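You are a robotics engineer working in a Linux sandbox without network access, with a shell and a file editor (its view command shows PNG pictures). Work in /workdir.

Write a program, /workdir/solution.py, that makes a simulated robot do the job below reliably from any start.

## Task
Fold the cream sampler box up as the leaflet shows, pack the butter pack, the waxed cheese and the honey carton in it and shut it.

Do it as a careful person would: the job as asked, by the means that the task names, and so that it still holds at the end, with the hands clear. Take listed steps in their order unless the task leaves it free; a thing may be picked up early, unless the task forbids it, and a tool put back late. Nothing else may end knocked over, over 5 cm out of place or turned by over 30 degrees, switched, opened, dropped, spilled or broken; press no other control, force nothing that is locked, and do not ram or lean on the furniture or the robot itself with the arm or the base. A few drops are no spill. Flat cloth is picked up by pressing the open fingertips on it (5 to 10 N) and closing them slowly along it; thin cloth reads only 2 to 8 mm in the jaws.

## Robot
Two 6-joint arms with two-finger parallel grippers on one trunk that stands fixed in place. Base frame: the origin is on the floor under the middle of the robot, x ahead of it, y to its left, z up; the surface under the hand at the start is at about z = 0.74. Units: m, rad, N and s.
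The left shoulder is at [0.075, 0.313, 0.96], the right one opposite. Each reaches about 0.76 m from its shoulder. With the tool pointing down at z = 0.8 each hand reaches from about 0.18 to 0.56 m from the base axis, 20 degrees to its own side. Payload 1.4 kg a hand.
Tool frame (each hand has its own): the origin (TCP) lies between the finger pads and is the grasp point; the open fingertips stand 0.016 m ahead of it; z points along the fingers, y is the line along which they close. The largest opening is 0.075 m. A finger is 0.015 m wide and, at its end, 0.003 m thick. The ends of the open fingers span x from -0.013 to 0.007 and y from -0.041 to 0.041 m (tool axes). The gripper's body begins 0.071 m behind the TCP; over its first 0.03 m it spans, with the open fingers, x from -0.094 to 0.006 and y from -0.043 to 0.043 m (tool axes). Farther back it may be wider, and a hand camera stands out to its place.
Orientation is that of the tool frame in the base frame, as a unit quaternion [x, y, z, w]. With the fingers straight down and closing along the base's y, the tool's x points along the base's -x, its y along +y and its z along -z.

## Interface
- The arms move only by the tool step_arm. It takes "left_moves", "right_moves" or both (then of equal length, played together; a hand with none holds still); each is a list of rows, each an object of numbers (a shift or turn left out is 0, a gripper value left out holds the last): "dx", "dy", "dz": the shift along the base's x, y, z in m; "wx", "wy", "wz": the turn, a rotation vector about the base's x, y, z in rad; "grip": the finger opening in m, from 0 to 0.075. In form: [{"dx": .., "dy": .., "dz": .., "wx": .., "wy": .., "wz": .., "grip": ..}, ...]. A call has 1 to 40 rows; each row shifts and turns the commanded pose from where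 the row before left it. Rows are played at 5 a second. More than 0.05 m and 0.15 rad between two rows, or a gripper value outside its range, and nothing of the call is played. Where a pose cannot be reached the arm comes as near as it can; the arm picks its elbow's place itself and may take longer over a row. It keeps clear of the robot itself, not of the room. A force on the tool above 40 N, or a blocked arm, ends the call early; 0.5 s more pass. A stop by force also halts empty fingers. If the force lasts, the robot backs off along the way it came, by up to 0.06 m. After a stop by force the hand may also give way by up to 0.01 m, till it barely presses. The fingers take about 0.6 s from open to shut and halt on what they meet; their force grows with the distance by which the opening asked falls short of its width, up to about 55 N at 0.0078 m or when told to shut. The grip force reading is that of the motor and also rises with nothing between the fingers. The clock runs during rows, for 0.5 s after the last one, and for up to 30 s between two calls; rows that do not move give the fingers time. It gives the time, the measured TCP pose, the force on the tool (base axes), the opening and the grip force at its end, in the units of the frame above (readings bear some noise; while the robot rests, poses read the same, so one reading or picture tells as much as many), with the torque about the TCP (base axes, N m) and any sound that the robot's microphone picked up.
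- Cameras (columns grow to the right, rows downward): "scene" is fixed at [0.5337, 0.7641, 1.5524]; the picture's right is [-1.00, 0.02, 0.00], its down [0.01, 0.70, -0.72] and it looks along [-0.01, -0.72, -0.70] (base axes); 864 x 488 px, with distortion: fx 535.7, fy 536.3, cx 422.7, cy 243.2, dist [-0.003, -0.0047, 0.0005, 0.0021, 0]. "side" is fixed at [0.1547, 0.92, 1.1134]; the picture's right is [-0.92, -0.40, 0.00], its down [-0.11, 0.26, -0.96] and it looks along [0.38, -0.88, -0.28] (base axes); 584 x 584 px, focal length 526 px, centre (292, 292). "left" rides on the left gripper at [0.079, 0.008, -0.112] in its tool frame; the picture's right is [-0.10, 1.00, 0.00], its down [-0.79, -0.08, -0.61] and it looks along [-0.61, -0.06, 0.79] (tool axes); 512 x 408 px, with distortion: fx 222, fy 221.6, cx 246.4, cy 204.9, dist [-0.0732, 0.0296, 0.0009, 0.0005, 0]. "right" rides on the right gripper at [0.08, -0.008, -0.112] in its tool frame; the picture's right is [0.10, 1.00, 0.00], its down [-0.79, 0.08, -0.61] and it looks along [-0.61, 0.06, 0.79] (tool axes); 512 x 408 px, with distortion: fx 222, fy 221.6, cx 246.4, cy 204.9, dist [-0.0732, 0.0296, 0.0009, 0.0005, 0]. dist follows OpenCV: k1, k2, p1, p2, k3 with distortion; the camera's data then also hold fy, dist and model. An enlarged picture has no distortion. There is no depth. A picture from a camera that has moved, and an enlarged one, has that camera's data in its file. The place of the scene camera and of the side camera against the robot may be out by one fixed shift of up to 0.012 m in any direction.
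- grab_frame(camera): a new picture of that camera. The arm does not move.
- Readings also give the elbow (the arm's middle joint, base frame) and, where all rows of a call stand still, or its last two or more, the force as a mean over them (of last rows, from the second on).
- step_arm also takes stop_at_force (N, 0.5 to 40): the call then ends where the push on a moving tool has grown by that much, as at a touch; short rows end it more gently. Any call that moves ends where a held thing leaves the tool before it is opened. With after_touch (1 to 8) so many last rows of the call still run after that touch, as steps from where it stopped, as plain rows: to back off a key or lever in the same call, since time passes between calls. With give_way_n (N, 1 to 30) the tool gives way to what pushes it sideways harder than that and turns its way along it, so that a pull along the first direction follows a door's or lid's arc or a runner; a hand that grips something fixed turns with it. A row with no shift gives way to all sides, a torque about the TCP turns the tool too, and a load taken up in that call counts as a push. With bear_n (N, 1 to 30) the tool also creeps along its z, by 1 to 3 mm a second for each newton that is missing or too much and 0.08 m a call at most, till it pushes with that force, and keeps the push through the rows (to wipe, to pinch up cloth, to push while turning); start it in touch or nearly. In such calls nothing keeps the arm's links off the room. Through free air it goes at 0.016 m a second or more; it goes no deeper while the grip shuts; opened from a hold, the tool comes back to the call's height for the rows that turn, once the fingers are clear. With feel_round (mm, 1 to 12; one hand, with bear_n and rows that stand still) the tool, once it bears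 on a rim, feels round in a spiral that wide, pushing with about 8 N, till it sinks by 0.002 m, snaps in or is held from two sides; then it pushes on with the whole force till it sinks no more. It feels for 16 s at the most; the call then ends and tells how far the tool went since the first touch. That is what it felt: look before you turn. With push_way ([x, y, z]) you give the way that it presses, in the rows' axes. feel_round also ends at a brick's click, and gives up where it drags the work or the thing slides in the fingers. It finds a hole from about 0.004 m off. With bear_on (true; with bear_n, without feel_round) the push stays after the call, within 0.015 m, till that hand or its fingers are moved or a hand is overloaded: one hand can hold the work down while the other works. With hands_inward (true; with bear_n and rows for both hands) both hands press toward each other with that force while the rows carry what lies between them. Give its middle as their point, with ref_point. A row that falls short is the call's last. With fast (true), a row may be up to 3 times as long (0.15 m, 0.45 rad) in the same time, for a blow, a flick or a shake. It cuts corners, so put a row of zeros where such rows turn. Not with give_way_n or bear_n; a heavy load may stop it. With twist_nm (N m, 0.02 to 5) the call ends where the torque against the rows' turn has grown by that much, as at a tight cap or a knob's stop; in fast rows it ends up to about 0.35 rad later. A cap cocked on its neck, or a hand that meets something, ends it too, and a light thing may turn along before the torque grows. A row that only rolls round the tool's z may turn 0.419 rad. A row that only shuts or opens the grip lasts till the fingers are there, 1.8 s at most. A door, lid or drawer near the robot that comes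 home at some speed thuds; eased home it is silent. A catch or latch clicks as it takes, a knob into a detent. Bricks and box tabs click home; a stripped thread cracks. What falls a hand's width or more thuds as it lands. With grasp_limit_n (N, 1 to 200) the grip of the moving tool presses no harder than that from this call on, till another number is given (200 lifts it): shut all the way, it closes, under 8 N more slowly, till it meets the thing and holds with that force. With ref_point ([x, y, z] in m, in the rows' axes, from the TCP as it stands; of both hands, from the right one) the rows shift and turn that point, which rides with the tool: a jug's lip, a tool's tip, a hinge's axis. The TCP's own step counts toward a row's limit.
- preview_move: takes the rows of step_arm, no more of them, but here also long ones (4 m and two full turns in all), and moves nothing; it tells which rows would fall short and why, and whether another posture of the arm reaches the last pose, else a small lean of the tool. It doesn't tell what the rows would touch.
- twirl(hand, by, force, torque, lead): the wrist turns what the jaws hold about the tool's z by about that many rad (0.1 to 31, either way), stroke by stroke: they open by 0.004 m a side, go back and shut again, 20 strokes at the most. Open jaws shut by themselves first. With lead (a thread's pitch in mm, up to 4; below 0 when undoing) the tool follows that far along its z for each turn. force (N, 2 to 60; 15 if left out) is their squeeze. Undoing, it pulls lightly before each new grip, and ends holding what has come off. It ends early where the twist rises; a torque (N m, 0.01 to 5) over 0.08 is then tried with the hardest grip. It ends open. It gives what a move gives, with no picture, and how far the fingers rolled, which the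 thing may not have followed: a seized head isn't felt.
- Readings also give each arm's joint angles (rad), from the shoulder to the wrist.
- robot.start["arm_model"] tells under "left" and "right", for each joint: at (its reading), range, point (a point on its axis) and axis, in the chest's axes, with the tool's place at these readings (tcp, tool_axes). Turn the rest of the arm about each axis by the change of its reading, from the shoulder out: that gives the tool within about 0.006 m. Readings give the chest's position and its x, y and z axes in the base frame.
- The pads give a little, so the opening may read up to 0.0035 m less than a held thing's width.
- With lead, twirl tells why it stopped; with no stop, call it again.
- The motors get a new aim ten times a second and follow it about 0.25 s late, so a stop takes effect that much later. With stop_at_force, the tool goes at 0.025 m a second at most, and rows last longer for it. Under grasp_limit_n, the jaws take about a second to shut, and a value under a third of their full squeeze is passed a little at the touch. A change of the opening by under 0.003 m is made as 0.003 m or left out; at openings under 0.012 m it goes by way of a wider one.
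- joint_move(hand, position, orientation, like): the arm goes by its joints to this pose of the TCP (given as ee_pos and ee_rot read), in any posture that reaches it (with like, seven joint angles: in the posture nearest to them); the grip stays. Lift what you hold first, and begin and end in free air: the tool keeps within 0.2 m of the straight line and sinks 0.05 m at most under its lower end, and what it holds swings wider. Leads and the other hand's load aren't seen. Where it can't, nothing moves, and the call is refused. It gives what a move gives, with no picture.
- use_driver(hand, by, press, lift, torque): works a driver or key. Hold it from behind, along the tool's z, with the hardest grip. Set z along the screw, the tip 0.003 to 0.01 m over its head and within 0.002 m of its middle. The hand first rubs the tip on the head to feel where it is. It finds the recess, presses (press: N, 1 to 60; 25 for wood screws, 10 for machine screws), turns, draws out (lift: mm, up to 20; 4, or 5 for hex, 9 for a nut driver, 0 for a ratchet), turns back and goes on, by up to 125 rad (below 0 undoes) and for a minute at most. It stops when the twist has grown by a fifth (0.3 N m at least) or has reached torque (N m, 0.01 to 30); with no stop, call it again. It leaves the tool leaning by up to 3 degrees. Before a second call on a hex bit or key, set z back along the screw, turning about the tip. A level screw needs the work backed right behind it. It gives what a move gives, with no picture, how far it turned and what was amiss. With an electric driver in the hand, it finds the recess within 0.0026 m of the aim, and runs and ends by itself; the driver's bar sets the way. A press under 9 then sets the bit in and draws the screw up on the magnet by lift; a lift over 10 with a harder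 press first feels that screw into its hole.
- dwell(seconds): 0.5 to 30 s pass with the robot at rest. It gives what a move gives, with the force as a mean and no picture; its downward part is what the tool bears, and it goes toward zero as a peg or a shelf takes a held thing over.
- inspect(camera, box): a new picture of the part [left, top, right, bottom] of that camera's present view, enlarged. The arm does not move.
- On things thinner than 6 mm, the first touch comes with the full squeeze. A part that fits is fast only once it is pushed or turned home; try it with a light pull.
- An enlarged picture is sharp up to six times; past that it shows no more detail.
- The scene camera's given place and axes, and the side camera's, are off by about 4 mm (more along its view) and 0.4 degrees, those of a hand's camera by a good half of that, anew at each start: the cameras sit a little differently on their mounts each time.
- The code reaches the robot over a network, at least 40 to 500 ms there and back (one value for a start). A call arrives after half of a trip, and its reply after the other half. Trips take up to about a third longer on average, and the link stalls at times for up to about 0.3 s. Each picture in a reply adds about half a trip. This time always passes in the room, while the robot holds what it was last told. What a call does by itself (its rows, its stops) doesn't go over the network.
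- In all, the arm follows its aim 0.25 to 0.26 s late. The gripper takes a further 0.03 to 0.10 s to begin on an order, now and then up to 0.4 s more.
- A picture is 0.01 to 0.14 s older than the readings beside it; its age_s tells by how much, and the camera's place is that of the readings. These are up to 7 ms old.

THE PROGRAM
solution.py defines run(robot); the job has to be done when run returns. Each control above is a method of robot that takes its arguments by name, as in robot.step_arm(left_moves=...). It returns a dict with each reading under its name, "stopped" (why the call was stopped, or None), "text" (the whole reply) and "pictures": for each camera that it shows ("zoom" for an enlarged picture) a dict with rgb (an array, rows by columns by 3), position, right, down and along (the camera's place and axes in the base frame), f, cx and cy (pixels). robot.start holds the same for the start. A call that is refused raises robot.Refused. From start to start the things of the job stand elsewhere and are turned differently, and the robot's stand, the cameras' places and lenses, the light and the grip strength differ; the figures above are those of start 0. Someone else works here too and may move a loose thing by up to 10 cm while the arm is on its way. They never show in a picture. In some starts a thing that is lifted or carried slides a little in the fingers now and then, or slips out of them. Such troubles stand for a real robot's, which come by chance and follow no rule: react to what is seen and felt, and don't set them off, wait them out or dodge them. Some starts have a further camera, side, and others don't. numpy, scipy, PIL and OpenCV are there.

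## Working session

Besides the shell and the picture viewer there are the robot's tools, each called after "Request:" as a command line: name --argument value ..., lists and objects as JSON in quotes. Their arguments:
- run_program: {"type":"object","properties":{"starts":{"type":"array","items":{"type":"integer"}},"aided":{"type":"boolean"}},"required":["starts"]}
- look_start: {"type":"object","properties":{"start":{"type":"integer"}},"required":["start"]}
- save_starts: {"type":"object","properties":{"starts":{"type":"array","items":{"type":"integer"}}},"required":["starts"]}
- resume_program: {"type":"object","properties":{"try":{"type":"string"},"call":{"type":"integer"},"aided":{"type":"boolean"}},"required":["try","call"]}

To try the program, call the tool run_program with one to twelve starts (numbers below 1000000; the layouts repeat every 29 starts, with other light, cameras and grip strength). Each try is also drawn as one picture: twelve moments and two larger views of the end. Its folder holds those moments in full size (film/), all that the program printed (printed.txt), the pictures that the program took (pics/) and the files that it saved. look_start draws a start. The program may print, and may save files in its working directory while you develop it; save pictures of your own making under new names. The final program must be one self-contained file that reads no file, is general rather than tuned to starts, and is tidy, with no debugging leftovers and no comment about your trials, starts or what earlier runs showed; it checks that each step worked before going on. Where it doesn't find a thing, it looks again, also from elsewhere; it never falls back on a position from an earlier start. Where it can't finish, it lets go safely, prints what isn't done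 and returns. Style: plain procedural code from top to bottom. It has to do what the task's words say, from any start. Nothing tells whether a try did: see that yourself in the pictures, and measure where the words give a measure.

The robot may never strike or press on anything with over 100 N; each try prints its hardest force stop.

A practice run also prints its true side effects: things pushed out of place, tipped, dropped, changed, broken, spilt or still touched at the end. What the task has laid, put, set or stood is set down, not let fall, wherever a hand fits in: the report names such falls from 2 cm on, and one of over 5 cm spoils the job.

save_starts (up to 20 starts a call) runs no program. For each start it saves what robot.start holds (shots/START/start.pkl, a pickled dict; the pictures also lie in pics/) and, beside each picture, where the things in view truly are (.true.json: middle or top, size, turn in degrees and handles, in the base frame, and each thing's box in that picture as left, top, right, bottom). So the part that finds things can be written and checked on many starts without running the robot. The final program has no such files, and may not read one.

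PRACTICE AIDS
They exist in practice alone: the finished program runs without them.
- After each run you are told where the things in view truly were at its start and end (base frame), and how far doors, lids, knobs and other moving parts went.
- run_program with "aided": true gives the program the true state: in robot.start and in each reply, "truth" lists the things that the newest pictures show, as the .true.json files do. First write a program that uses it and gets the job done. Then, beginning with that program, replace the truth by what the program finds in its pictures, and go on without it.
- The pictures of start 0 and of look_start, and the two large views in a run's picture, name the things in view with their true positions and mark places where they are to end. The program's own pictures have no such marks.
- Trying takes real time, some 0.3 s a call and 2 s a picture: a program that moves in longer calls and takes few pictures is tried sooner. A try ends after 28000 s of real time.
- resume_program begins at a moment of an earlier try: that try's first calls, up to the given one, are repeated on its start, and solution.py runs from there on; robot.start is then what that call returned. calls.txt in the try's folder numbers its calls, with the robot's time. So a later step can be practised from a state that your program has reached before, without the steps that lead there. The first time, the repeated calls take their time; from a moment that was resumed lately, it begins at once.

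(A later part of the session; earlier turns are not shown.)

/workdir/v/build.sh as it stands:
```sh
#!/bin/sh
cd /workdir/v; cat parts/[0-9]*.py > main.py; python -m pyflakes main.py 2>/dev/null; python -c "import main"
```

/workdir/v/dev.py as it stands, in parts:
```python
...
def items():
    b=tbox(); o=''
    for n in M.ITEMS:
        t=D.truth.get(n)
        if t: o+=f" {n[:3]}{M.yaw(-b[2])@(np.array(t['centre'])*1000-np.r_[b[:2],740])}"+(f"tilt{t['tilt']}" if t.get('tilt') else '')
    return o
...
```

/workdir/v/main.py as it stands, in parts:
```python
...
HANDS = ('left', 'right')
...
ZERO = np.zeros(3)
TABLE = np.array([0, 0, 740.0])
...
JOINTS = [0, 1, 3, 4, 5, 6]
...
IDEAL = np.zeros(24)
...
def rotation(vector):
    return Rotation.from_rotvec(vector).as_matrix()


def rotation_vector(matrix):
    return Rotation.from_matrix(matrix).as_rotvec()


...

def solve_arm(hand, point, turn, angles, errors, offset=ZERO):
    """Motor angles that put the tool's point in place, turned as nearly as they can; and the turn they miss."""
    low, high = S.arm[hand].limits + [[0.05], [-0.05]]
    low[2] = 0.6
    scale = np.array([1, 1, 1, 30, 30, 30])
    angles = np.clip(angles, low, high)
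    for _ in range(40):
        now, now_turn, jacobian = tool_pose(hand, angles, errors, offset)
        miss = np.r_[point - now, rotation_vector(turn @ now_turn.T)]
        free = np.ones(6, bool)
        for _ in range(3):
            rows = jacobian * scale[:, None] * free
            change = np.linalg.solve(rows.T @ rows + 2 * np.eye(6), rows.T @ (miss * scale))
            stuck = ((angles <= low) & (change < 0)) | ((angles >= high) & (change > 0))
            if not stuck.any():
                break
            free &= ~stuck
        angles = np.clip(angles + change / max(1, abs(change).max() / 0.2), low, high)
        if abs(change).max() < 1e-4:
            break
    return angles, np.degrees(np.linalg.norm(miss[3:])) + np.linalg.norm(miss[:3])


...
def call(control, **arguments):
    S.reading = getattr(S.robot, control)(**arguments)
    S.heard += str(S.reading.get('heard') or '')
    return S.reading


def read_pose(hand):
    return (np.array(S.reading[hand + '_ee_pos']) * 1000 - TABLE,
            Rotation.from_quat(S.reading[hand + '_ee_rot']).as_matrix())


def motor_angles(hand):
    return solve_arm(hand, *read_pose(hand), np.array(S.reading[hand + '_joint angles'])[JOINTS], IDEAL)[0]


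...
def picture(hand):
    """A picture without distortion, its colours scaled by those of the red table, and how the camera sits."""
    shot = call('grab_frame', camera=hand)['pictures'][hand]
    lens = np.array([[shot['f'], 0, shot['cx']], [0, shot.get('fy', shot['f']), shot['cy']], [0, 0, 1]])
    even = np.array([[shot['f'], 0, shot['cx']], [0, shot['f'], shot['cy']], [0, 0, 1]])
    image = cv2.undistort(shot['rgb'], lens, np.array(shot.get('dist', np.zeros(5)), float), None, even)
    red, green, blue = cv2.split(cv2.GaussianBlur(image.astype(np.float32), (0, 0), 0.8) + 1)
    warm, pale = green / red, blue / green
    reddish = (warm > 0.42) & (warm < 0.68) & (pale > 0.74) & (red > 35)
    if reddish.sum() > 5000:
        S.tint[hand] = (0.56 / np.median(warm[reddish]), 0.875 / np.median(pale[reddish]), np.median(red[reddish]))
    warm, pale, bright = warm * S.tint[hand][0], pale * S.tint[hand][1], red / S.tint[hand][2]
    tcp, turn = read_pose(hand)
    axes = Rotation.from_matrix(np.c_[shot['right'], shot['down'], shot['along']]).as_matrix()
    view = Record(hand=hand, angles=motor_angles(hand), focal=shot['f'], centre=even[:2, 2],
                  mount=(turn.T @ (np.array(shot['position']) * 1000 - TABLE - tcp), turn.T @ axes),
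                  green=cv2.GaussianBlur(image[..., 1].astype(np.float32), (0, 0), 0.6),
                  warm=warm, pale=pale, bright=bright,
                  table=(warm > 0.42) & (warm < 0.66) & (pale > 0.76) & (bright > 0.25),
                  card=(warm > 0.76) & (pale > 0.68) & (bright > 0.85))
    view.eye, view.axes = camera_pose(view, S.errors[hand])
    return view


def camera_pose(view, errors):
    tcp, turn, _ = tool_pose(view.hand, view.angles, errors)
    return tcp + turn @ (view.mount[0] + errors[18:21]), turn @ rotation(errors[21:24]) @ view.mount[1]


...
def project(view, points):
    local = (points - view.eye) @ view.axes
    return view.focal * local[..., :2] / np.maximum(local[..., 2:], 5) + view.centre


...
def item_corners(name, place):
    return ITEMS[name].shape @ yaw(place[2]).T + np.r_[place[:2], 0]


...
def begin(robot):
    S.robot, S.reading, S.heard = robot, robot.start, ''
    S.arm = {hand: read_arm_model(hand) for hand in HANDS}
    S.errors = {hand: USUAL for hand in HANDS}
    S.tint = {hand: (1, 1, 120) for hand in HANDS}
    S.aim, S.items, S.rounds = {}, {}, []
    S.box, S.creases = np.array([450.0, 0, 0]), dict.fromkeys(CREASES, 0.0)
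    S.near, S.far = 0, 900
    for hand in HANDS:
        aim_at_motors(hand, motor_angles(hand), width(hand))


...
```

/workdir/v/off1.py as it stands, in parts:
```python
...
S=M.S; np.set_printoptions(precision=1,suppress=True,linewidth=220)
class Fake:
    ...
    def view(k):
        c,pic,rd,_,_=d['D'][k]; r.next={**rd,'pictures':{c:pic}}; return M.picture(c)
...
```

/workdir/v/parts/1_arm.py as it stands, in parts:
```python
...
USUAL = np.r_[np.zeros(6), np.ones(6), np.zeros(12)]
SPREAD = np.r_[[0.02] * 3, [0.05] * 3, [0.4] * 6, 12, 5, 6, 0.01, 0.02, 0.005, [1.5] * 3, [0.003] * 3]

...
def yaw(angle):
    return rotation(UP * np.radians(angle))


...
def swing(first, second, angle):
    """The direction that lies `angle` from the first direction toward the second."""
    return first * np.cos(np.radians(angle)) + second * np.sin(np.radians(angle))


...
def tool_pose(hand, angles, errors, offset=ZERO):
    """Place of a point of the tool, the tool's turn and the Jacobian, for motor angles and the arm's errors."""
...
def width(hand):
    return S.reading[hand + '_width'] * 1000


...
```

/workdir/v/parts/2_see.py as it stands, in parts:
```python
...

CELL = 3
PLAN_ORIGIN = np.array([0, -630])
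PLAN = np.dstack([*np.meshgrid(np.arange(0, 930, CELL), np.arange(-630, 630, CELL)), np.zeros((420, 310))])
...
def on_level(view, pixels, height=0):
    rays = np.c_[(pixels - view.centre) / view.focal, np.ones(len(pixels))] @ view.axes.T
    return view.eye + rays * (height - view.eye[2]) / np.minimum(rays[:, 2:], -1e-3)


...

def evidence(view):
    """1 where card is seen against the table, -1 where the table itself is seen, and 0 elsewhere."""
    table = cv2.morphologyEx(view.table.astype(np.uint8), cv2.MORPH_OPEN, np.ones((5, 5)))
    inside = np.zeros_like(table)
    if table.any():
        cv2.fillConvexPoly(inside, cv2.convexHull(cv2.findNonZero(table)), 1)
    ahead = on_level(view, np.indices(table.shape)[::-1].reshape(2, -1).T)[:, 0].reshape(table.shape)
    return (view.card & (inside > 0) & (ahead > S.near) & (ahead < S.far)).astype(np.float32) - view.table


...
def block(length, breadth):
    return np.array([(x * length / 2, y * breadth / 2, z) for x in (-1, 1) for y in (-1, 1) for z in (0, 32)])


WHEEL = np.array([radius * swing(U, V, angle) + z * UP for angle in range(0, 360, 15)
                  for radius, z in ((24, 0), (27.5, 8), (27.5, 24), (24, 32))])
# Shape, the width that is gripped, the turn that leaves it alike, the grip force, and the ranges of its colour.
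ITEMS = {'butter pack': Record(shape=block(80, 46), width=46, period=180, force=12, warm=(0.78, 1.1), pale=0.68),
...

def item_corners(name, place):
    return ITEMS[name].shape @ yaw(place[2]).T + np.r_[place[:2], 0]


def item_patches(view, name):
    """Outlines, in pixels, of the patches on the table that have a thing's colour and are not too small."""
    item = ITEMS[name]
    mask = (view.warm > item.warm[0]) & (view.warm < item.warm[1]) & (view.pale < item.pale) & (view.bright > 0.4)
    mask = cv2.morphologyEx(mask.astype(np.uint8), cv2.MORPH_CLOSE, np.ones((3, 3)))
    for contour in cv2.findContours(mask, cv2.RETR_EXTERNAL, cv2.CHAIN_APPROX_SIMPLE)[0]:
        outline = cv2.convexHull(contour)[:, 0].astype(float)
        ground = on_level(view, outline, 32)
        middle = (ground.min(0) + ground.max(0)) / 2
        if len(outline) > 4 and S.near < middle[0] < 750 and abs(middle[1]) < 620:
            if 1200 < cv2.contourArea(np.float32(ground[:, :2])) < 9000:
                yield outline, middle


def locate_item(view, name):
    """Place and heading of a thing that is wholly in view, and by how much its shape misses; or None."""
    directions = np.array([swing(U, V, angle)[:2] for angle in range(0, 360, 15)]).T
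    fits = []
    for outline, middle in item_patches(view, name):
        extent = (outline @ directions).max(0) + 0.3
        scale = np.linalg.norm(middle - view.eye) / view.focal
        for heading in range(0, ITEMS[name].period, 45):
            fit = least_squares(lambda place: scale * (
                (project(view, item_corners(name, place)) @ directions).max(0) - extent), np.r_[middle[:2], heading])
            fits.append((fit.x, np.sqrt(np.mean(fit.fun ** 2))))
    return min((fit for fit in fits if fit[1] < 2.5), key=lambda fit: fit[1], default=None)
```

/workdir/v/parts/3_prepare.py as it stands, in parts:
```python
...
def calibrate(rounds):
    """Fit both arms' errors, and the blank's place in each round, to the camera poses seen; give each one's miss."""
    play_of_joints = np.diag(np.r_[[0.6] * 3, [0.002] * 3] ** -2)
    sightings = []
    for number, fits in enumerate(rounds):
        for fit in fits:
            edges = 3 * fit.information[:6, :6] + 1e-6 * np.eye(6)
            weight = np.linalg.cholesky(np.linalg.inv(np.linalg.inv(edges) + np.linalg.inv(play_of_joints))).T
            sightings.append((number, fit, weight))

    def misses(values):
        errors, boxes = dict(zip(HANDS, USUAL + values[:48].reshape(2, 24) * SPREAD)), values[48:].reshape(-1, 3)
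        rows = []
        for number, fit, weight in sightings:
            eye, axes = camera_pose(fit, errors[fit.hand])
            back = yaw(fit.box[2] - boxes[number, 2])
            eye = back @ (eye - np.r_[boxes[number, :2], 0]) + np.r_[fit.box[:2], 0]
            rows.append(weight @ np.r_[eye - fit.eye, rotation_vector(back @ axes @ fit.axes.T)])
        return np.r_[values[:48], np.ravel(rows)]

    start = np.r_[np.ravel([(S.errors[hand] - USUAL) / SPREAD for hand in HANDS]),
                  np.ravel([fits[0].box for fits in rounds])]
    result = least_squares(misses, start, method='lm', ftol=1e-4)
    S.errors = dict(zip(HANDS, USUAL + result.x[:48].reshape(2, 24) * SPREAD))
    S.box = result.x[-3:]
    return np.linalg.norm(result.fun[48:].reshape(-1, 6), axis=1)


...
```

View /workdir/w/a.png

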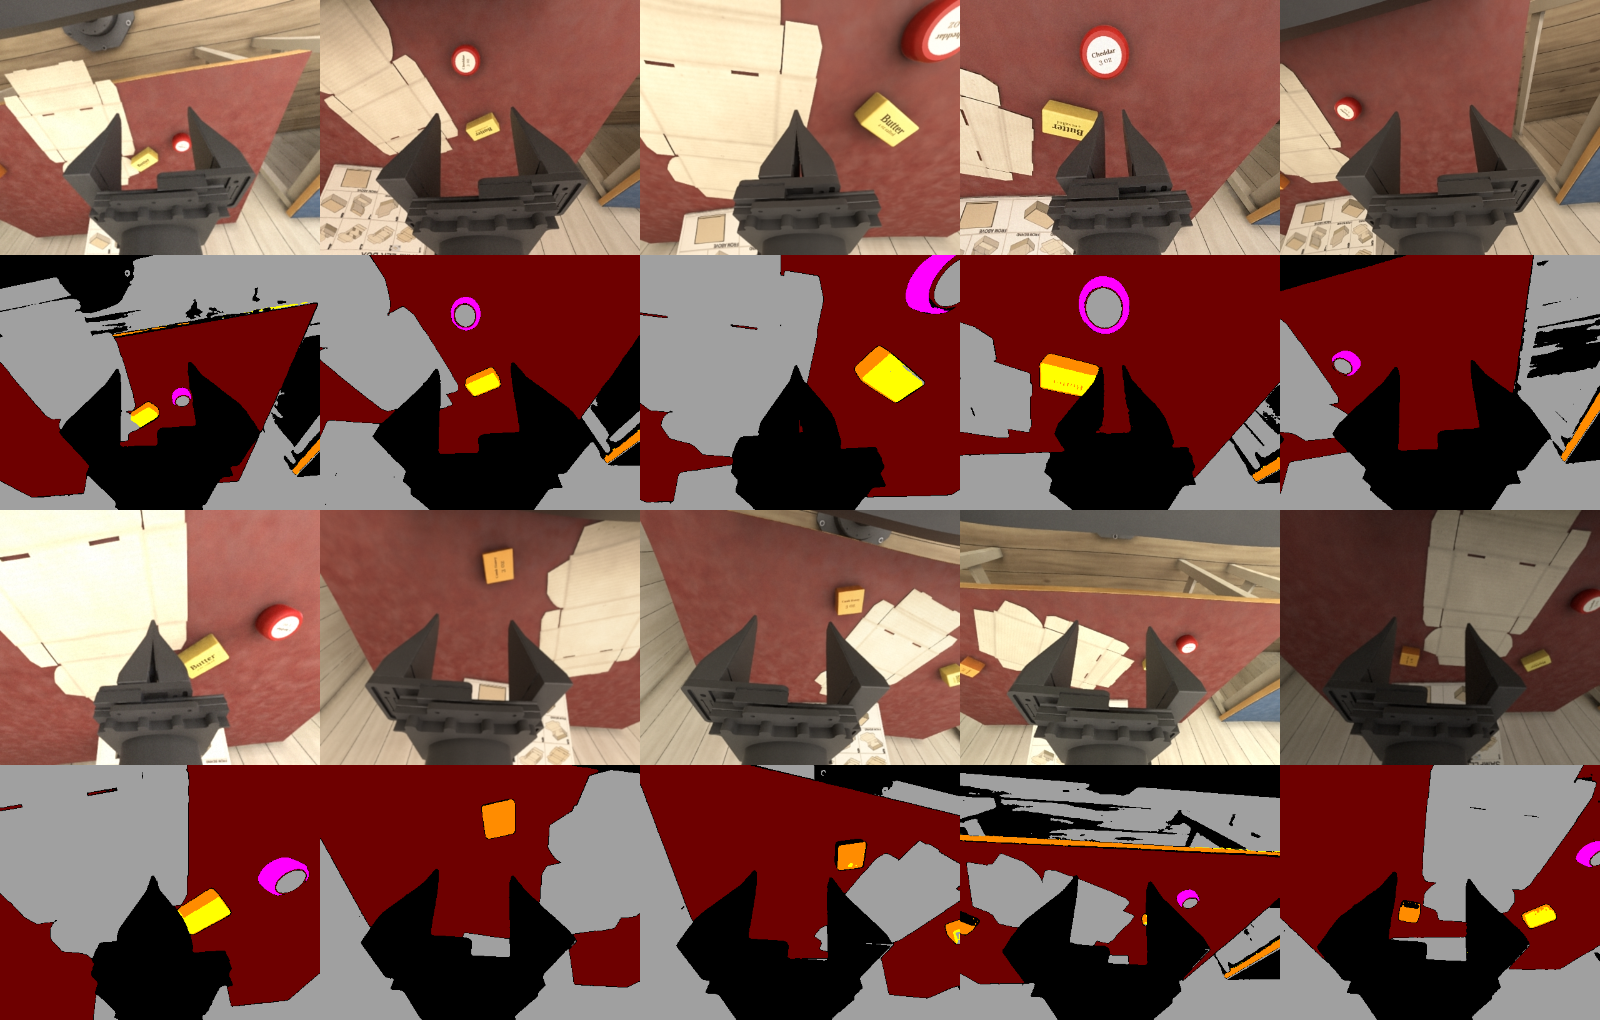

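```bash
cd /workdir/v; python - <<'E'
import re
p='parts/2_see.py'; s=open(p).read()
a=s.index('# Shape, the width'); b=s.index('def item_corners')
s=s[:a]+'''# Shape, the width that is gripped, the turn that leaves it alike, the grip force, and its ratio of green to red.
ITEMS = {'butter pack': Record(shape=block(80, 46), width=46, period=180, force=12, warm=(0.79, 1.2)),
         'waxed cheese': Record(shape=WHEEL, width=55, period=15, force=12, warm=(0, 0.4)),
         'honey carton': Record(shape=block(54, 54), width=54, period=90, force=20, warm=(0.5, 0.85))}


'''+s[b:]
a=s.index('def item_patches'); b=s.index('def locate_item')
s=s[:a]+'''def item_patches(view, name):
    """Outlines, in pixels, of the patches on the table that have a thing's colour and about its size."""
    low, high = ITEMS[name].warm
    coloured = ((view.warm < 0.4) if high < 0.5 else (view.warm > 0.42) & (view.pale < 0.68)) & (view.bright > 0.3)
    count, patches, sizes, _ = cv2.connectedComponentsWithStats(coloured.astype(np.uint8))
    for number in np.flatnonzero(sizes[1:, cv2.CC_STAT_AREA] > 80) + 1:
        outline = cv2.convexHull(cv2.findNonZero(np.uint8(patches == number)))[:, 0].astype(float)
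        ground = on_level(view, outline, 32)
        middle = (ground.min(0) + ground.max(0)) / 2
        if (S.near < middle[0] < 750 and abs(middle[1]) < 620 and low < np.median(view.warm[patches == number]) < high
                and 1200 < cv2.contourArea(np.float32(ground[:, :2])) < 9000):
            yield outline, middle


'''.replace('count, patches','_, patches')+s[b:]
open(p,'w').write(s)
E
./build.sh; python off1.py 2>&1 | sed 's/np.int64//g; s/np.float64//g; s/[()]//g' | tail -50
```

```text
0 global array[ 12., -19.,   1.], 1.0, 119 0.8
  [152, 119, 108, 114, 98, 87, 93, 100, 160, 127, None, 120, 101, 127, 129, 105, 156, 120, 129, 100, 157, 102, 124, 161, 142, None, 74, 129, 148, 105]
  cal [1.7 2.6 2.3 0.9 2.1 0.9 1.8 0.8 1.6 1.2 2.2 1.9 3.1 1.1 3.4 1.4 2.7 1.8 3.2 1.8 2.9 2.5 2.  1.3 1.7 1.6 1.9 1.4] [-12.7   4.6   0.5] 1.7
   left [-0.1  0.1  0.4  1.1  0.4 -1.1  0.   0.1 -0.3  0.9  0.5  0.   0.2 -0.5 -0.5 -0.5 -0.6  0.   0.9 -0.1 -1.7 -1.8 -1.   0.1]
   right [ 0.1  0.7  0.7 -0.1 -0.4 -0.3  0.  -0.3 -1.5  0.2 -0.6  0.  -0.2  0.5 -0.5  0.4 -1.1  0.  -0.   0.9 -2.8  0.7  0.9 -0.2]
   butter pack 3 med [-3.9  0.6  1.4  1.8] max [7.2 1.8 2.6 1.9]
   waxed cheese 4 med [-6.2 -1.4  3.1  1.5] max [7.5 3.8 5.5 1.8]
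   honey carton 10 med [4.5 2.4 0.1 1.3] max [6.7 5.2 3.7 1.6]
1 global array[ 4.,  6., -7.], 1.0, 231 1.1
  [183, 231, 144, 124, 115, 177, 110, 109, 173, 168, 113, 182, 170, 115, 219, 147, 245, 172, 141, 129, 218, 162, 164, 199, 166, 120, 119, 135, 102, 214]
  cal [3.  2.3 3.7 2.6 1.5 2.3 3.1 1.8 1.8 1.5 1.9 2.1 3.5 3.5 1.9 2.3 1.4 2.8 2.3 3.2 1.9 2.4 1.9 3.6 2.3 2.7 2.1 3.5 2.9 1.8] [-0.7 -6.1 -0.5] 2.0
   left [-0.1  0.9  0.1 -0.6 -0.6  0.5 -0.   0.5 -0.4  0.  -0.1 -0.  -0.1 -0.1 -0.5 -0.6 -1.4  0.  -1.6 -0.6  1.3 -1.   1.   0.1]
   right [-0.2  0.7  0.3  0.1  0.5  0.2  0.  -0.5  0.4  0.3  0.1  0.   0.1  0.1 -0.7  0.8 -1.1 -0.  -2.8 -0.2 -0.2 -0.3 -0.3  0.1]
   butter pack 7 med [ 1.  -3.2 -0.9  1.8] max [3.5 4.9 2.4 2.3]
   waxed cheese 3 med [ 1.5  0.3 -6.5  0.9] max [1.6 0.9 6.5 2.5]
   honey carton 7 med [-3.1  4.9 -1.9  1.5] max [5.2 6.3 2.7 2.3]
3 global array[ -1.,  -6., 361.], 1.0, 183 1.3
  [174, 183, 199, 123, 236, 184, 152, 136, 201, 237, 103, 176, 134, 110, 209, 180, 207, 214, 99, 194, 176, 218, 137, 144, 190, 108, 206, 108, 128, 232]
  cal [1.4 1.6 2.4 1.6 1.5 1.7 1.4 2.  1.3 1.  2.3 1.8 1.  3.  1.9 2.4 2.1 2.6 1.7 1.9 1.1 1.8 2.1 1.1 2.1 2.1 2.1 2.6 3.1 0.8] [-12.3  -4.2 359.7] 1.8
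   left [-0.1  0.5  0.3  0.7 -0.5 -0.3 -0.  -0.4  0.1  0.2  0.2  0.   0.4 -0.4 -0.4 -0.7 -0.7  0.  -0.9 -1.6  1.  -0.4  0.5  0.4]
   right [ 0.2  0.5  0.4  0.3  0.6 -1.6  0.  -0.1 -0.2  0.2  0.1 -0.  -0.4  0.4 -0.6  0.9 -0.8  0.1 -1.6  1.5  0.7  0.7 -0.7 -0.4]
   butter pack 3 med [-0.  -2.5 -0.8  2.2] max [2.5 3.8 1.3 2.3]
   waxed cheese 3 med [ 0.8 -1.3  5.6  0.5] max [1.5 1.4 6.7 1.4]
   honey carton 14 med [ 1.8  0.8 -0.3  1.3] max [3.4 3.6 2.8 1.8]
8 global array[-20.,   0.,   1.], 1.0, 272 0.9
  [101, 272, 151, 134, 123, 253, 205, 231, 279, 104, 130, 182, 93, 115, 183, 262, 281, 96, 222, 148, 148, 70, None, 206, 120, None, 177, 215, 201, 233]
  cal [2.6 2.3 1.8 1.5 2.7 2.3 1.6 1.  1.7 1.8 2.5 2.9 2.  2.5 1.6 3.5 1.9 2.  1.9 2.5 1.3 2.2 2.4 3.4 2.2 1.8 2.9 1.6] [6.1 0.7 0.1] 2.3
   left [-0.1  0.3  0.6 -0.5  0.   0.7  0.   0.2 -0.1 -0.3  0.2  0.   0.4 -0.5 -0.6 -0.4 -1.2  0.  -0.2  1.2  1.2 -0.3 -0.7 -0.3]
   right [ 0.4 -0.4  0.4 -1.4  0.5  0.8 -0.   0.3  1.1  0.7 -0.  -0.  -0.4  0.5 -0.4  0.1 -0.6  0.1  1.6  0.5  0.8  0.   0.2 -0.1]
   butter pack 2 med [-3.4 -4.1 -0.7  2.1] max [3.8 5.2 1.1 2.4]
   waxed cheese 9 med [-3.5 -3.6  0.2  1.9] max [6.6 8.8 7.3 2.4]
   honey carton 2 med [-39.6 609.2  29.7   2.1] max [ 39.8 609.6  30.5   2.4]
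13 global array[ 17., -13.,   4.], 1.0, 186 1.0
  [121, 186, 104, 102, 124, 178, 135, 168, 207, 97, 106, 129, 67, None, 161, 222, 227, 133, 159, 102, 151, 99, 65, 152, 124, 73, 143, 129, 147, 201]
  cal [1.2 1.5 2.7 2.3 1.8 1.5 1.2 1.4 1.3 3.5 1.6 1.8 2.9 2.2 2.6 2.9 2.2 1.5 1.5 1.7 1.9 2.2 1.9 2.  3.  2.6 0.9 3.1 2.2] [-2.   6.4  1.2] 1.7
   left [-0.4 -0.3  0.8  0.6  0.5 -2.1  0.  -0.4  0.   0.  -0.1 -0.   0.7 -0.7 -0.3 -0.4  0.1  0.1 -2.2  0.   0.8 -0.3  0.1  0.1]
   right [ 0.3  0.6  0.2 -1.1 -0.3  0.7 -0.   0.1  0.8 -0.4 -0.3 -0.  -0.7  0.7  0.   0.1 -1.   0.1 -0.6  1.1 -0.2 -1.1  0.2 -0.2]
   butter pack 5 med [-4.5  2.3 -0.6  1.3] max [6.7 4.4 3.8 1.6]
   waxed cheese 17 med [-3.9 -0.2 -2.2  0.9] max [5.4 8.  6.9 2.4]
   honey carton 6 med [ 1.8  4.1 -0.1  1.1] max [3.3 7.  3.8 1.7]
```

```bash
cd /workdir/v; sed -i 's/\[1.5\] \* 3, \[0.003\] \* 3\]/[2.2] * 3, [0.003] * 3]/' parts/1_arm.py; ./build.sh; cat > off3.py <<'E'
import pickle,time,numpy as np,cv2, main as M
from scipy.optimize import least_squares
S=M.S; np.set_printoptions(precision=2,suppress=True,linewidth=220)
class Fake:
    Refused=KeyError
    def grab_frame(s,camera): return s.next
R={n:[] for n in M.ITEMS}
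for st in (0,1,3,8,13):
    d=pickle.load(open(f'/workdir/runs/067_start{st}/data.pkl','rb')); r=Fake(); r.start=pickle.load(open(f'/workdir/shots/{st}/start.pkl','rb')); M.begin(r)
    S.errors,g,tb=pickle.load(open(f'cal{st}.pkl','rb'))
    T={t['name']:t for x in d['D'] for t in x[3]}; A={h:[] for h in M.HANDS}
    for k,(c,pic,rd,_,_) in enumerate(d['D']):
        if c=='scene': continue
        r.next={**rd,'pictures':{c:pic}}; v=M.picture(c)
        tcp,turn,_=M.tool_pose(c,v.angles,S.errors[c]); w=M.width(c)
        if w<1:
            p=M.project(v,(tcp+turn@[6,0,16])[None])[0]; v0=M.Record(**vars(v)); v0.eye,v0.axes=M.camera_pose(v,M.IDEAL); t0,r0,_=M.tool_pose(c,v.angles,M.IDEAL); p0=M.project(v0,(t0+r0@[6,0,16])[None])[0]
            x,y=np.int32(p0); red=v.bright[y-10:y+14,x-10:x+11]; dark=(v.warm[y-10:y+14,x-10:x+11]>.72)&(red<.8)
            ys,xs=np.nonzero(dark)
            if len(ys): top=ys.min(); m=np.array([xs[ys<top+4].mean()+x-10,top+y-10]); A[c].append(np.r_[m-p0,m-p])
        for n in M.ITEMS:
            t=T[n]; pl=np.r_[(M.yaw(g[2])@np.r_[np.array(t['centre'][:2])*1000-tb[:2],0])[:2]+tb[:2]+g[:2],t.get('yaw',0)+g[2]]
            px=M.project(v,M.item_corners(n,pl))
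            if px.min()<3 or (px.max(0)>[508,404]).any(): continue
            m=np.zeros(v.warm.shape,np.uint8); cv2.fillConvexPoly(m,cv2.convexHull(np.int32(px)),1); ring=cv2.dilate(m,np.ones((9,9)))>cv2.dilate(m,np.ones((5,5)))
            if (v.table|v.card)[ring].mean()<.97 or m.sum()<400: continue
            col=((v.warm<.4) if n[0]=='w' else (v.warm>.42)&(v.pale<.68))&(v.bright>.3)&(cv2.dilate(m,np.ones((9,9)))>0)
            if col.sum()<50: continue
            out=cv2.convexHull(cv2.findNonZero(np.uint8(col)))[:,0].astype(float); dirs=np.array([M.swing(M.U,M.V,a)[:2] for a in range(0,360,15)]).T; sc=np.linalg.norm(np.r_[pl[:2],0]-v.eye)/v.focal
            R[n].append((v,pl,(out@dirs).max(0),sc,np.median(v.warm[col]),np.median(v.pale[col])))
    for h in M.HANDS: print(st,h,'meas-nominal, meas-calibrated',np.median(A[h],0),len(A[h]))
for n,L in R.items():
    print(n,len(L),'warm',np.percentile([l[4] for l in L],[0,10,50,90,100]),'pale',np.percentile([l[5] for l in L],[0,10,50,90,100]))
    def f(x):
        o=[]
        for i,(v,pl,ext,sc,_,_) in enumerate(L):
            p=pl+x[4+3*i:7+3*i]; sh=M.ITEMS[n].shape*[x[0],x[1],x[2]]; o.append(sc*((M.project(v,sh@M.yaw(p[2]).T+np.r_[p[:2],0])@dirs).max(0)-ext-x[3]))
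        return np.r_[np.ravel(o),x[4:]/3]
    r=least_squares(f,np.r_[1,1,1,.3,np.zeros(3*len(L))],method='lm'); print('  ',r.x[:4],np.sqrt((r.fun[:24*len(L)].reshape(-1,24)**2).mean(1)).round(1),'pos rms',np.sqrt((r.x[4:].reshape(-1,3)**2).mean(0)))
E
python off3.py
```

```text
0 left meas-nominal, meas-calibrated [-0.54  2.37  0.16  3.01] 6
0 right meas-nominal, meas-calibrated [-1.86 -1.06 -0.22  1.69] 6
1 left meas-nominal, meas-calibrated [ 0.17  0.45 -0.41  1.43] 6
1 right meas-nominal, meas-calibrated [ 0.9  -0.95 -0.    5.17] 6
3 left meas-nominal, meas-calibrated [ 3.21  1.78 -0.21  2.3 ] 6
3 right meas-nominal, meas-calibrated [-1.4   0.97  1.43  4.16] 6
8 left meas-nominal, meas-calibrated [-1.55  1.36  1.6   0.52] 6
8 right meas-nominal, meas-calibrated [-2.94  7.61 -1.4   3.46] 6
13 left meas-nominal, meas-calibrated [-0.77 -1.98 -0.02  1.4 ] 6
13 right meas-nominal, meas-calibrated [-4.91  5.48 -1.87  7.11] 6
butter pack 27 warm [0.73 0.78 0.83 0.88 0.94] pale [0.46 0.48 0.53 0.59 0.6 ]
   [ 0.99  0.96  0.83 -0.43] [1.9 1.3 1.7 1.1 1.2 0.9 1.6 1.1 1.3 1.8 1.4 1.4 1.3 1.2 3.2 2.2 1.3 1.4 1.3 2.5 2.6 1.6 1.1 4.2 1.4 2.6 1.8] pos rms [2.18 2.79 2.09]
waxed cheese 44 warm [0.17 0.21 0.25 0.27 0.32] pale [0.68 0.73 0.77 0.81 0.83]
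   [1.12 1.11 0.85 2.29] [2.5 1.8 1.9 1.3 2.7 2.1 2.1 1.9 1.2 2.2 2.1 0.6 2.5 1.9 3.6 2.5 1.7 2.1 1.7 1.1 2.2 2.2 1.7 2.6 2.1 1.5 2.  2.  1.5 2.4 1.7 1.9 1.7 1.9 2.  1.4 1.1 1.1 2.1 2.3 1.4 2.  2.2 2. ] pos rms [2.76 4.79 2.23]
honey carton 20 warm [0.53 0.53 0.55 0.69 0.79] pale [0.39 0.42 0.47 0.49 0.57]
   [ 0.95  0.96  0.97 -0.39] [0.8 1.6 1.2 1.2 0.9 1.3 0.7 1.  0.9 1.2 1.  1.  1.3 1.2 0.7 1.8 1.1 1.2 0.9 1.3] pos rms [2.07 3.59 1.34]
```

```bash
cd /workdir/v; python - <<'E'
p='parts/2_see.py'; s=open(p).read()
s=s.replace("warm=(0.79, 1.2)","warm=(0.8, 1.2)").replace("warm=(0.5, 0.85)","warm=(0.5, 0.86)")
s=s.replace('''        if (S.near < middle[0] < 750 and abs(middle[1]) < 620 and low < np.median(view.warm[patches == number]) < high
                and 1200 < cv2.contourArea(np.float32(ground[:, :2])) < 9000):
''','''        tone, area = np.percentile(view.warm[patches == number], 80), cv2.contourArea(np.float32(ground[:, :2]))
        if S.near < middle[0] < 750 and abs(middle[1]) < 620 and low < tone < high and 1200 < area < 9000:
''').replace(".max(0) + 0.3",".max(0) + 0.2").replace("fit[1] < 2.5","fit[1] < 3")
s=s.replace('''def evidence(view):''','''def find_apex(view):
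    """The pixel where the shut fingers end, or None where the background hides it."""
    left, top = np.int32(view.focal * apex_direction(view, IDEAL) + view.centre) - (11, 11)
    window = np.s_[top:top + 26, left:left + 23]
    rows, columns = np.nonzero((view.warm[window] > 0.72) & (view.bright[window] < 0.8))
    if len(rows) < 10 or rows.min() == 0 or np.ptp(columns[rows < rows.min() + 4]) > 9:
        return None
    return np.array([left + columns[rows < rows.min() + 4].mean(), top + rows.min()])


def apex_direction(view, errors):
    local = (APEX - view.mount[0] - errors[18:21]) @ rotation(errors[21:24]) @ view.mount[1]
    return local[:2] / local[2]


def evidence(view):''')
s=s.replace('''CELL = 3
''','''APEX = np.array([4.7, 0, 15])
CELL = 3
''')
open(p,'w').write(s)
p='parts/3_prepare.py'; s=open(p).read()
s=s.replace('''            sightings.append((number, fit, weight))
''','''            sightings.append((number, fit, weight))
    apexes = [(fit, apex) for _, fit, _ in sightings if (apex := find_apex(fit)) is not None]
''').replace('''        return np.r_[values[:48], np.ravel(rows)]
''','''        ends = [fit.focal * apex_direction(fit, errors[fit.hand]) + fit.centre - apex for fit, apex in apexes]
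        return np.r_[np.ravel(rows), np.ravel(ends) / 2, values[:48]]
''').replace("result.fun[48:].reshape(-1, 6)","result.fun[:6 * len(sightings)].reshape(-1, 6)")
open(p,'w').write(s)
E
./build.sh; cat > fake.py <<'E'
"""kinematic dry run without pictures"""
import pickle,numpy as np, main as M
S=M.S; np.set_printoptions(precision=1,suppress=True,linewidth=220)
class Fake:
    class Refused(Exception): pass
    def __init__(s,st): s.start=pickle.load(open(f'/workdir/shots/{st}/start.pkl','rb')); s.w={h:.075 for h in M.HANDS}; s.rows=0
    def rd(s): return s.start
E
echo ok
```

```text
ok
```

Request:
run_program --starts '[0]' --aided true

```text
start 0: the program ran to its end; ended at 10 s after 8 calls; force stops 0; side effects: none; picture: runs/068_start0/film.png
truly, at the start (base frame, m): cream sampler box middle [0.39, 0.058, 0.741], turned -91.0 degrees; butter pack middle [0.53, 0.231, 0.756], turned 123.0 degrees; cream sampler box inside top [0.392, 0.058, 0.743], turned -91.0 degrees; waxed cheese middle [0.478, 0.353, 0.756], turned -108.0 degrees; honey carton middle [0.494, -0.32, 0.756], turned 81.0 degrees; cream sampler box right front ear middle [0.295, -0.067, 0.741], turned to -0.0 degrees (shut 90.0, open 0.0); cream sampler box right side middle [0.387, -0.069, 0.741], turned to 0.0 degrees (shut 90.0, open 0.0); cream sampler box front wall middle [0.298, 0.06, 0.741], turned to -0.0 degrees (shut 90.0, open 0.0); cream sampler box wall top middle [0.269, 0.061, 0.741], turned to -0.0 degrees (shut 90.0, open 0.0); cream sampler box right back ear middle [0.479, -0.07, 0.741], turned to 0.0 degrees (shut 90.0, open 0.0); cream sampler box inner wall middle [0.241, 0.061, 0.741], turned to -0.0 degrees (shut 90.0, open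 0.0); cream sampler box back wall middle [0.482, 0.056, 0.741], turned to -0.0 degrees (shut 90.0, open 0.0); cream sampler box right lid wing middle [0.57, -0.061, 0.741], turned to 0.0 degrees (shut 90.0, open 0.0); cream sampler box left front ear middle [0.3, 0.187, 0.741], turned to -0.0 degrees (shut 90.0, open 0.0); cream sampler box left side middle [0.393, 0.185, 0.741], turned to 0.0 degrees (shut 90.0, open 0.0); cream sampler box lid middle [0.569, 0.055, 0.741], turned to -0.0 degrees (shut 90.0, open 0.0)
truly, at the end (base frame, m): cream sampler box middle [0.39, 0.058, 0.741], turned -91.0 degrees; butter pack middle [0.53, 0.231, 0.756], turned 123.0 degrees; cream sampler box inside top [0.392, 0.058, 0.743], turned -91.0 degrees; waxed cheese middle [0.478, 0.353, 0.756], turned -108.0 degrees; honey carton middle [0.494, -0.32, 0.756], turned 81.0 degrees; cream sampler box front wall middle [0.298, 0.06, 0.741], turned to -0.0 degrees (shut 90.0, open 0.0); cream sampler box wall top middle [0.269, 0.061, 0.741], turned to -0.0 degrees (shut 90.0, open 0.0); cream sampler box inner wall middle [0.241, 0.061, 0.741], turned to -0.0 degrees (shut 90.0, open 0.0); cream sampler box left front ear middle [0.3, 0.187, 0.741], turned to -0.0 degrees (shut 90.0, open 0.0); cream sampler box left side middle [0.393, 0.185, 0.741], turned to 0.0 degrees (shut 90.0, open 0.0); cream sampler box right front ear middle [0.295, -0.067, 0.741], turned to -0.0 degrees (shut 90.0, open 0.0); cream sampler box back wall middle [0.482, 0.056, 0.741], turned to -0.0 degrees (shut 90.0, open 0.0); cream sampler box right side middle [0.387, -0.069, 0.741], turned to 0.0 degrees (shut 90.0, open 0.0); cream sampler box left back ear middle [0.484, 0.183, 0.741],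 turned to 0.0 degrees (shut 90.0, open 0.0); cream sampler box right back ear middle [0.479, -0.07, 0.741], turned to 0.0 degrees (shut 90.0, open 0.0); cream sampler box lid middle [0.569, 0.055, 0.741], turned to -0.0 degrees (shut 90.0, open 0.0)
truly, parts that move: cream sampler box right front ear turns from 90 (shut) to 0 (open) degrees: -0 at the start, -0 to -0 on the way, -0 at the end; cream sampler box right side turns from 90 (shut) to 0 (open) degrees: 0 at the start, 0 to 0 on the way, 0 at the end; cream sampler box front wall turns from 90 (shut) to 0 (open) degrees: -0 at the start, -0 to -0 on the way, -0 at the end; cream sampler box wall top turns from 90 (shut) to 0 (open) degrees: -0 at the start, -0 to -0 on the way, -0 at the end; cream sampler box right back ear turns from 90 (shut) to 0 (open) degrees: 0 at the start, 0 to 0 on the way, 0 at the end; cream sampler box inner wall turns from 90 (shut) to 0 (open) degrees: -0 at the start, -0 to -0 on the way, -0 at the end; cream sampler box back wall turns from 90 (shut) to 0 (open) degrees: -0 at the start, -0 to -0 on the way, -0 at the end; cream sampler box right lid wing turns from 90 (shut) to 0 (open) degrees: 0 at the start, 0 to 0 on the way, 0 at the end
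```

```bash
cd /workdir; python v/sh.py
```

```text
# 068_start0
Traceback (most recent call last):
  File "/workdir/v/dev.py", line 75, in run
    t=time.process_time(); ok=M.attempt(*step); save()
                              ~~~~~~~~~^^^^^^^
  File "/workdir/v/main.py", line 922, in attempt
    step(*arguments)
    ~~~~^^^^^^^^^^^^
  File "/workdir/v/main.py", line 733, in survey
    find_blank()
    ~~~~~~~~~~^^
  File "/workdir/v/main.py", line 655, in find_blank
    fit = locate_blank(look(hand, np.array(eye), np.array(target)), range(0, 360, 6), 330)
                       ~~~~^^^^^^^^^^^^^^^^^^^^^^^^^^^^^^^^^^^^^^^
  File "/workdir/v/main.py", line 430, in look
    return picture(hand)
  File "/workdir/v/main.py", line 406, in picture
    tcp, turn = read_pose(hand)
                ~~~~~~~~~^^^^^^
  File "/workdir/v/main.py", line 149, in read_pose
    return (np.array(S.reading[hand + '_ee_pos']) * 1000 - TABLE,
                     ~~~~~~~~~^^^^^^^^^^^^^^^^^^
KeyError: 'left_ee_pos'
```

```bash
cd /workdir/v; python - <<'E'
p='parts/1_arm.py'; s=open(p).read()
s=s.replace('''def read_pose(hand):''','''def camera_place(shot):
    return (np.array(shot['position']) * 1000 - TABLE,
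            Rotation.from_matrix(np.c_[shot['right'], shot['down'], shot['along']]).as_matrix())


def read_mount(hand):
    """Place and axes of a hand's camera in its tool frame, as the robot gives them."""
    (tcp, turn), (eye, axes) = read_pose(hand), camera_place(S.robot.start['pictures'][hand])
    return turn.T @ (eye - tcp), turn.T @ axes


def read_pose(hand):''').replace('''def motor_angles(hand):
    return solve_arm(hand, *read_pose(hand), np.array(S.reading[hand + '_joint angles'])[JOINTS], IDEAL)[0]
''','''def motor_angles(hand, pose=None):
    """The motor angles at which the ideal arm has a pose, or else the pose that was last read."""
    near = np.array(S.reading[hand + '_joint angles'])[JOINTS]
    return solve_arm(hand, *(pose or read_pose(hand)), near, IDEAL, margin=0)[0]
''').replace("def solve_arm(hand, point, turn, angles, errors, offset=ZERO):","def solve_arm(hand, point, turn, angles, errors, offset=ZERO, margin=0.05):").replace('''    low, high = S.arm[hand].limits + [[0.05], [-0.05]]
    low[2] = 0.6
''','''    low, high = S.arm[hand].limits + margin * np.array([[1, 1, 11, 1, 1, 1], [-1] * 6])
''')
open(p,'w').write(s)
p='parts/2_see.py'; s=open(p).read()
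s=s.replace("shot = call('grab_frame', camera=hand)['pictures'][hand]","shot = S.robot.grab_frame(camera=hand)['pictures'][hand]")
a=s.index("    tcp, turn = read_pose(hand)"); b=s.index("                  green=cv2")
s=s[:a]+'''    eye, axes = camera_place(shot)
    turn = axes @ S.mount[hand][1].T
    view = Record(hand=hand, angles=motor_angles(hand, (eye - turn @ S.mount[hand][0], turn)),
                  focal=shot['f'], centre=even[:2, 2], mount=S.mount[hand],
'''+s[b:]
open(p,'w').write(s)
p='parts/9_run.py'; s=open(p).read()
s=s.replace("    S.errors = {","    S.mount = {hand: read_mount(hand) for hand in HANDS}\n    S.errors = {")
open(p,'w').write(s)
E
./build.sh; python - <<'E'
import pickle,sys; sys.path.insert(0,'/workdir/v')
d=pickle.load(open('/workdir/shots/3/start.pkl','rb')); print({k:(v.tolist() if hasattr(v,'tolist') else v) for k,v in d['pictures']['left'].items() if k!='rgb'},d['left_ee_pos'],d['left_ee_rot'])
import main as M, fake
for s in range(6): M.begin(fake.Fake(s)); print(M.S.mount['left'][0],M.np.degrees(M.rotation_vector(M.S.mount['left'][1])))
E
```

```text
{'position': [0.2446, 0.2336, 1.062], 'right': [0.0976, 0.9952, -0.0024], 'down': [0.7862, -0.0756, 0.6134], 'along': [0.6103, -0.0617, -0.7897], 'f': 222.0, 'cx': 246.4, 'cy': 204.9, 'fy': 221.6, 'dist': [-0.0732, 0.0296, 0.0009, 0.0005, 0.0], 'model': 'radial', 'age_s': 0.049} [0.3242, 0.2259, 0.9505] [-0.001, 1.0, -0.001, 0.0]
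[  78.9    8.8 -111.4] [-28.3 -31.3  91.8]
[  80.3    7.4 -111.6] [-28.5 -31.3  91.7]
[  79.6    8.7 -111.8] [-28.4 -31.4  91.9]
[  79.6    7.6 -111.5] [-28.5 -31.5  91.9]
[  80.1    8.1 -111.5] [-28.3 -31.4  91.8]
[  78.9    7.8 -111.6] [-28.5 -31.4  91.7]
```

Request:
run_program --starts '[0]' --aided true

```text
start 0: the program ran to its end; ended at 204 s after 118 calls; force stops 0; side effects: none; picture: runs/069_start0/film.png
truly, at the start (base frame, m): cream sampler box middle [0.39, 0.058, 0.741], turned -91.0 degrees; butter pack middle [0.53, 0.231, 0.756], turned 123.0 degrees; cream sampler box inside top [0.392, 0.058, 0.743], turned -91.0 degrees; waxed cheese middle [0.478, 0.353, 0.756], turned -108.0 degrees; honey carton middle [0.494, -0.32, 0.756], turned 81.0 degrees; cream sampler box right front ear middle [0.295, -0.067, 0.741], turned to -0.0 degrees (shut 90.0, open 0.0); cream sampler box right side middle [0.387, -0.069, 0.741], turned to 0.0 degrees (shut 90.0, open 0.0); cream sampler box front wall middle [0.298, 0.06, 0.741], turned to -0.0 degrees (shut 90.0, open 0.0); cream sampler box wall top middle [0.269, 0.061, 0.741], turned to -0.0 degrees (shut 90.0, open 0.0); cream sampler box right back ear middle [0.479, -0.07, 0.741], turned to 0.0 degrees (shut 90.0, open 0.0); cream sampler box inner wall middle [0.241, 0.061, 0.741], turned to -0.0 degrees (shut 90.0, open 0.0); cream sampler box back wall middle [0.482, 0.056, 0.741], turned to -0.0 degrees (shut 90.0, open 0.0); cream sampler box right lid wing middle [0.57, -0.061, 0.741], turned to 0.0 degrees (shut 90.0, open 0.0); cream sampler box left front ear middle [0.3, 0.187, 0.741], turned to -0.0 degrees (shut 90.0, open 0.0); cream sampler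 box left side middle [0.393, 0.185, 0.741], turned to 0.0 degrees (shut 90.0, open 0.0); cream sampler box lid middle [0.569, 0.055, 0.741], turned to -0.0 degrees (shut 90.0, open 0.0)
truly, at the end (base frame, m): cream sampler box middle [0.345, 0.007, 0.742], turned -92.0 degrees; butter pack middle [0.349, 0.411, 0.756], turned 178.0 degrees; cream sampler box inside top [0.347, 0.007, 0.743], turned -92.0 degrees; waxed cheese middle [0.467, 0.409, 0.756], turned -102.0 degrees; honey carton middle [0.465, -0.375, 0.756], turned 88.0 degrees; cream sampler box left back ear middle [0.442, 0.13, 0.742], turned to 0.1 degrees (shut 90.0, open 0.0); cream sampler box left side middle [0.35, 0.134, 0.742], turned to 0.1 degrees (shut 90.0, open 0.0); cream sampler box left lid wing middle [0.532, 0.116, 0.742], turned to 0.0 degrees (shut 90.0, open 0.0); cream sampler box back wall middle [0.438, 0.003, 0.742], turned to 0.0 degrees (shut 90.0, open 0.0); cream sampler box lid middle [0.524, 0.0, 0.742], turned to -0.0 degrees (shut 90.0, open 0.0); cream sampler box left front ear middle [0.258, 0.138, 0.742], turned to 0.0 degrees (shut 90.0, open 0.0); cream sampler box front wall middle [0.253, 0.011, 0.741], turned to -0.2 degrees (shut 90.0, open 0.0); cream sampler box lid flap middle [0.607, -0.003, 0.742], turned to 0.0 degrees (shut 90.0, open 0.0); cream sampler box wall top middle [0.224, 0.012, 0.741], turned to -0.0 degrees (shut 90.0, open 0.0); cream sampler box right back ear middle [0.432, -0.124, 0.742], turned to 0.1 degrees (shut 90.0, open 0.0); cream sampler box inner wall middle [0.196, 0.013, 0.741], turned to -0.0 degrees (shut 90.0, open 0.0)
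truly, parts that move: cream sampler box right front ear turns from 90 (shut) to 0 (open) degrees: -0 at the start, -0 to 0.1 on the way, 0.1 at the end; cream sampler box right side turns from 90 (shut) to 0 (open) degrees: 0 at the start, 0 to 0.1 on the way, 0.1 at the end; cream sampler box front wall turns from 90 (shut) to 0 (open) degrees: -0 at the start, -0.2 to -0 on the way, -0.2 at the end; cream sampler box wall top turns from 90 (shut) to 0 (open) degrees: -0 at the start, -0 to -0 on the way, -0 at the end; cream sampler box right back ear turns from 90 (shut) to 0 (open) degrees: 0 at the start, 0 to 0.1 on the way, 0.1 at the end; cream sampler box inner wall turns from 90 (shut) to 0 (open) degrees: -0 at the start, -0 to -0 on the way, -0 at the end; cream sampler box back wall turns from 90 (shut) to 0 (open) degrees: -0 at the start, -0 to -0 on the way, 0 at the end; cream sampler box right lid wing turns from 90 (shut) to 0 (open) degrees: 0 at the start, 0 to 0 on the way, 0 at the end
```

```bash
cd /workdir; python v/sh.py
```

```text
# 069_start0
  34 cal [0.8 1.5 3.6 4.9 4.8 5.6 1.4 1.8] gauge [-9.7  2.8  1.3]
  near 267.0 far 810.0
  41 butter [509.9 234.9 119.6] err [-10.4   1.1] -3
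  41 waxed  [459.1 356.7   5.4] err [-9.2  0.9] -7
  41 honey  [ 485.5 -317.2  -10.3] err [ 1.2 -0. ] -1
== 0 finding the box and the things ok n=41 t=57 cpu=2 [390.  58.  -1.]  
  45 waxed  [463.3 356.8  -5.6] err [-5.   1.1] -3
  55 honey  [ 479.7 -314.3   82.1] err [-4.6  2.9] 1
  65 butter [517.2 236.2 123.9] err [-3.1  2.5] 1
== 1 making room ok n=71 t=114 cpu=0 [390.  58.  -1.]  
  74 box l ok 1.00/223 [380.2  60.3   0.3] err [-0.1 -0.5 -0. ] 
  83 box l ok 1.00/208 [347.9  19.4  -0.1] err [ 1.6 -2.4  0.6] 
  92 box l ok 1.00/206 [338.2   7.5  -0.9] err [ 2.9 -2.3 -0.2] 
== 2 laying the box square ok n=92 t=157 cpu=1 [345.   7.  -2.]  
  118 cal [2.5 1.9 2.1 1.8 3.4 6.6 2.5 3.  3.6 1.2 1.9 2.6 2.3 2.1 1.8 2.4] gauge [-10.1   2.6   0.4]
== 3 measuring the box ok n=118 t=203 cpu=1 [345.   7.  -2.]  
```

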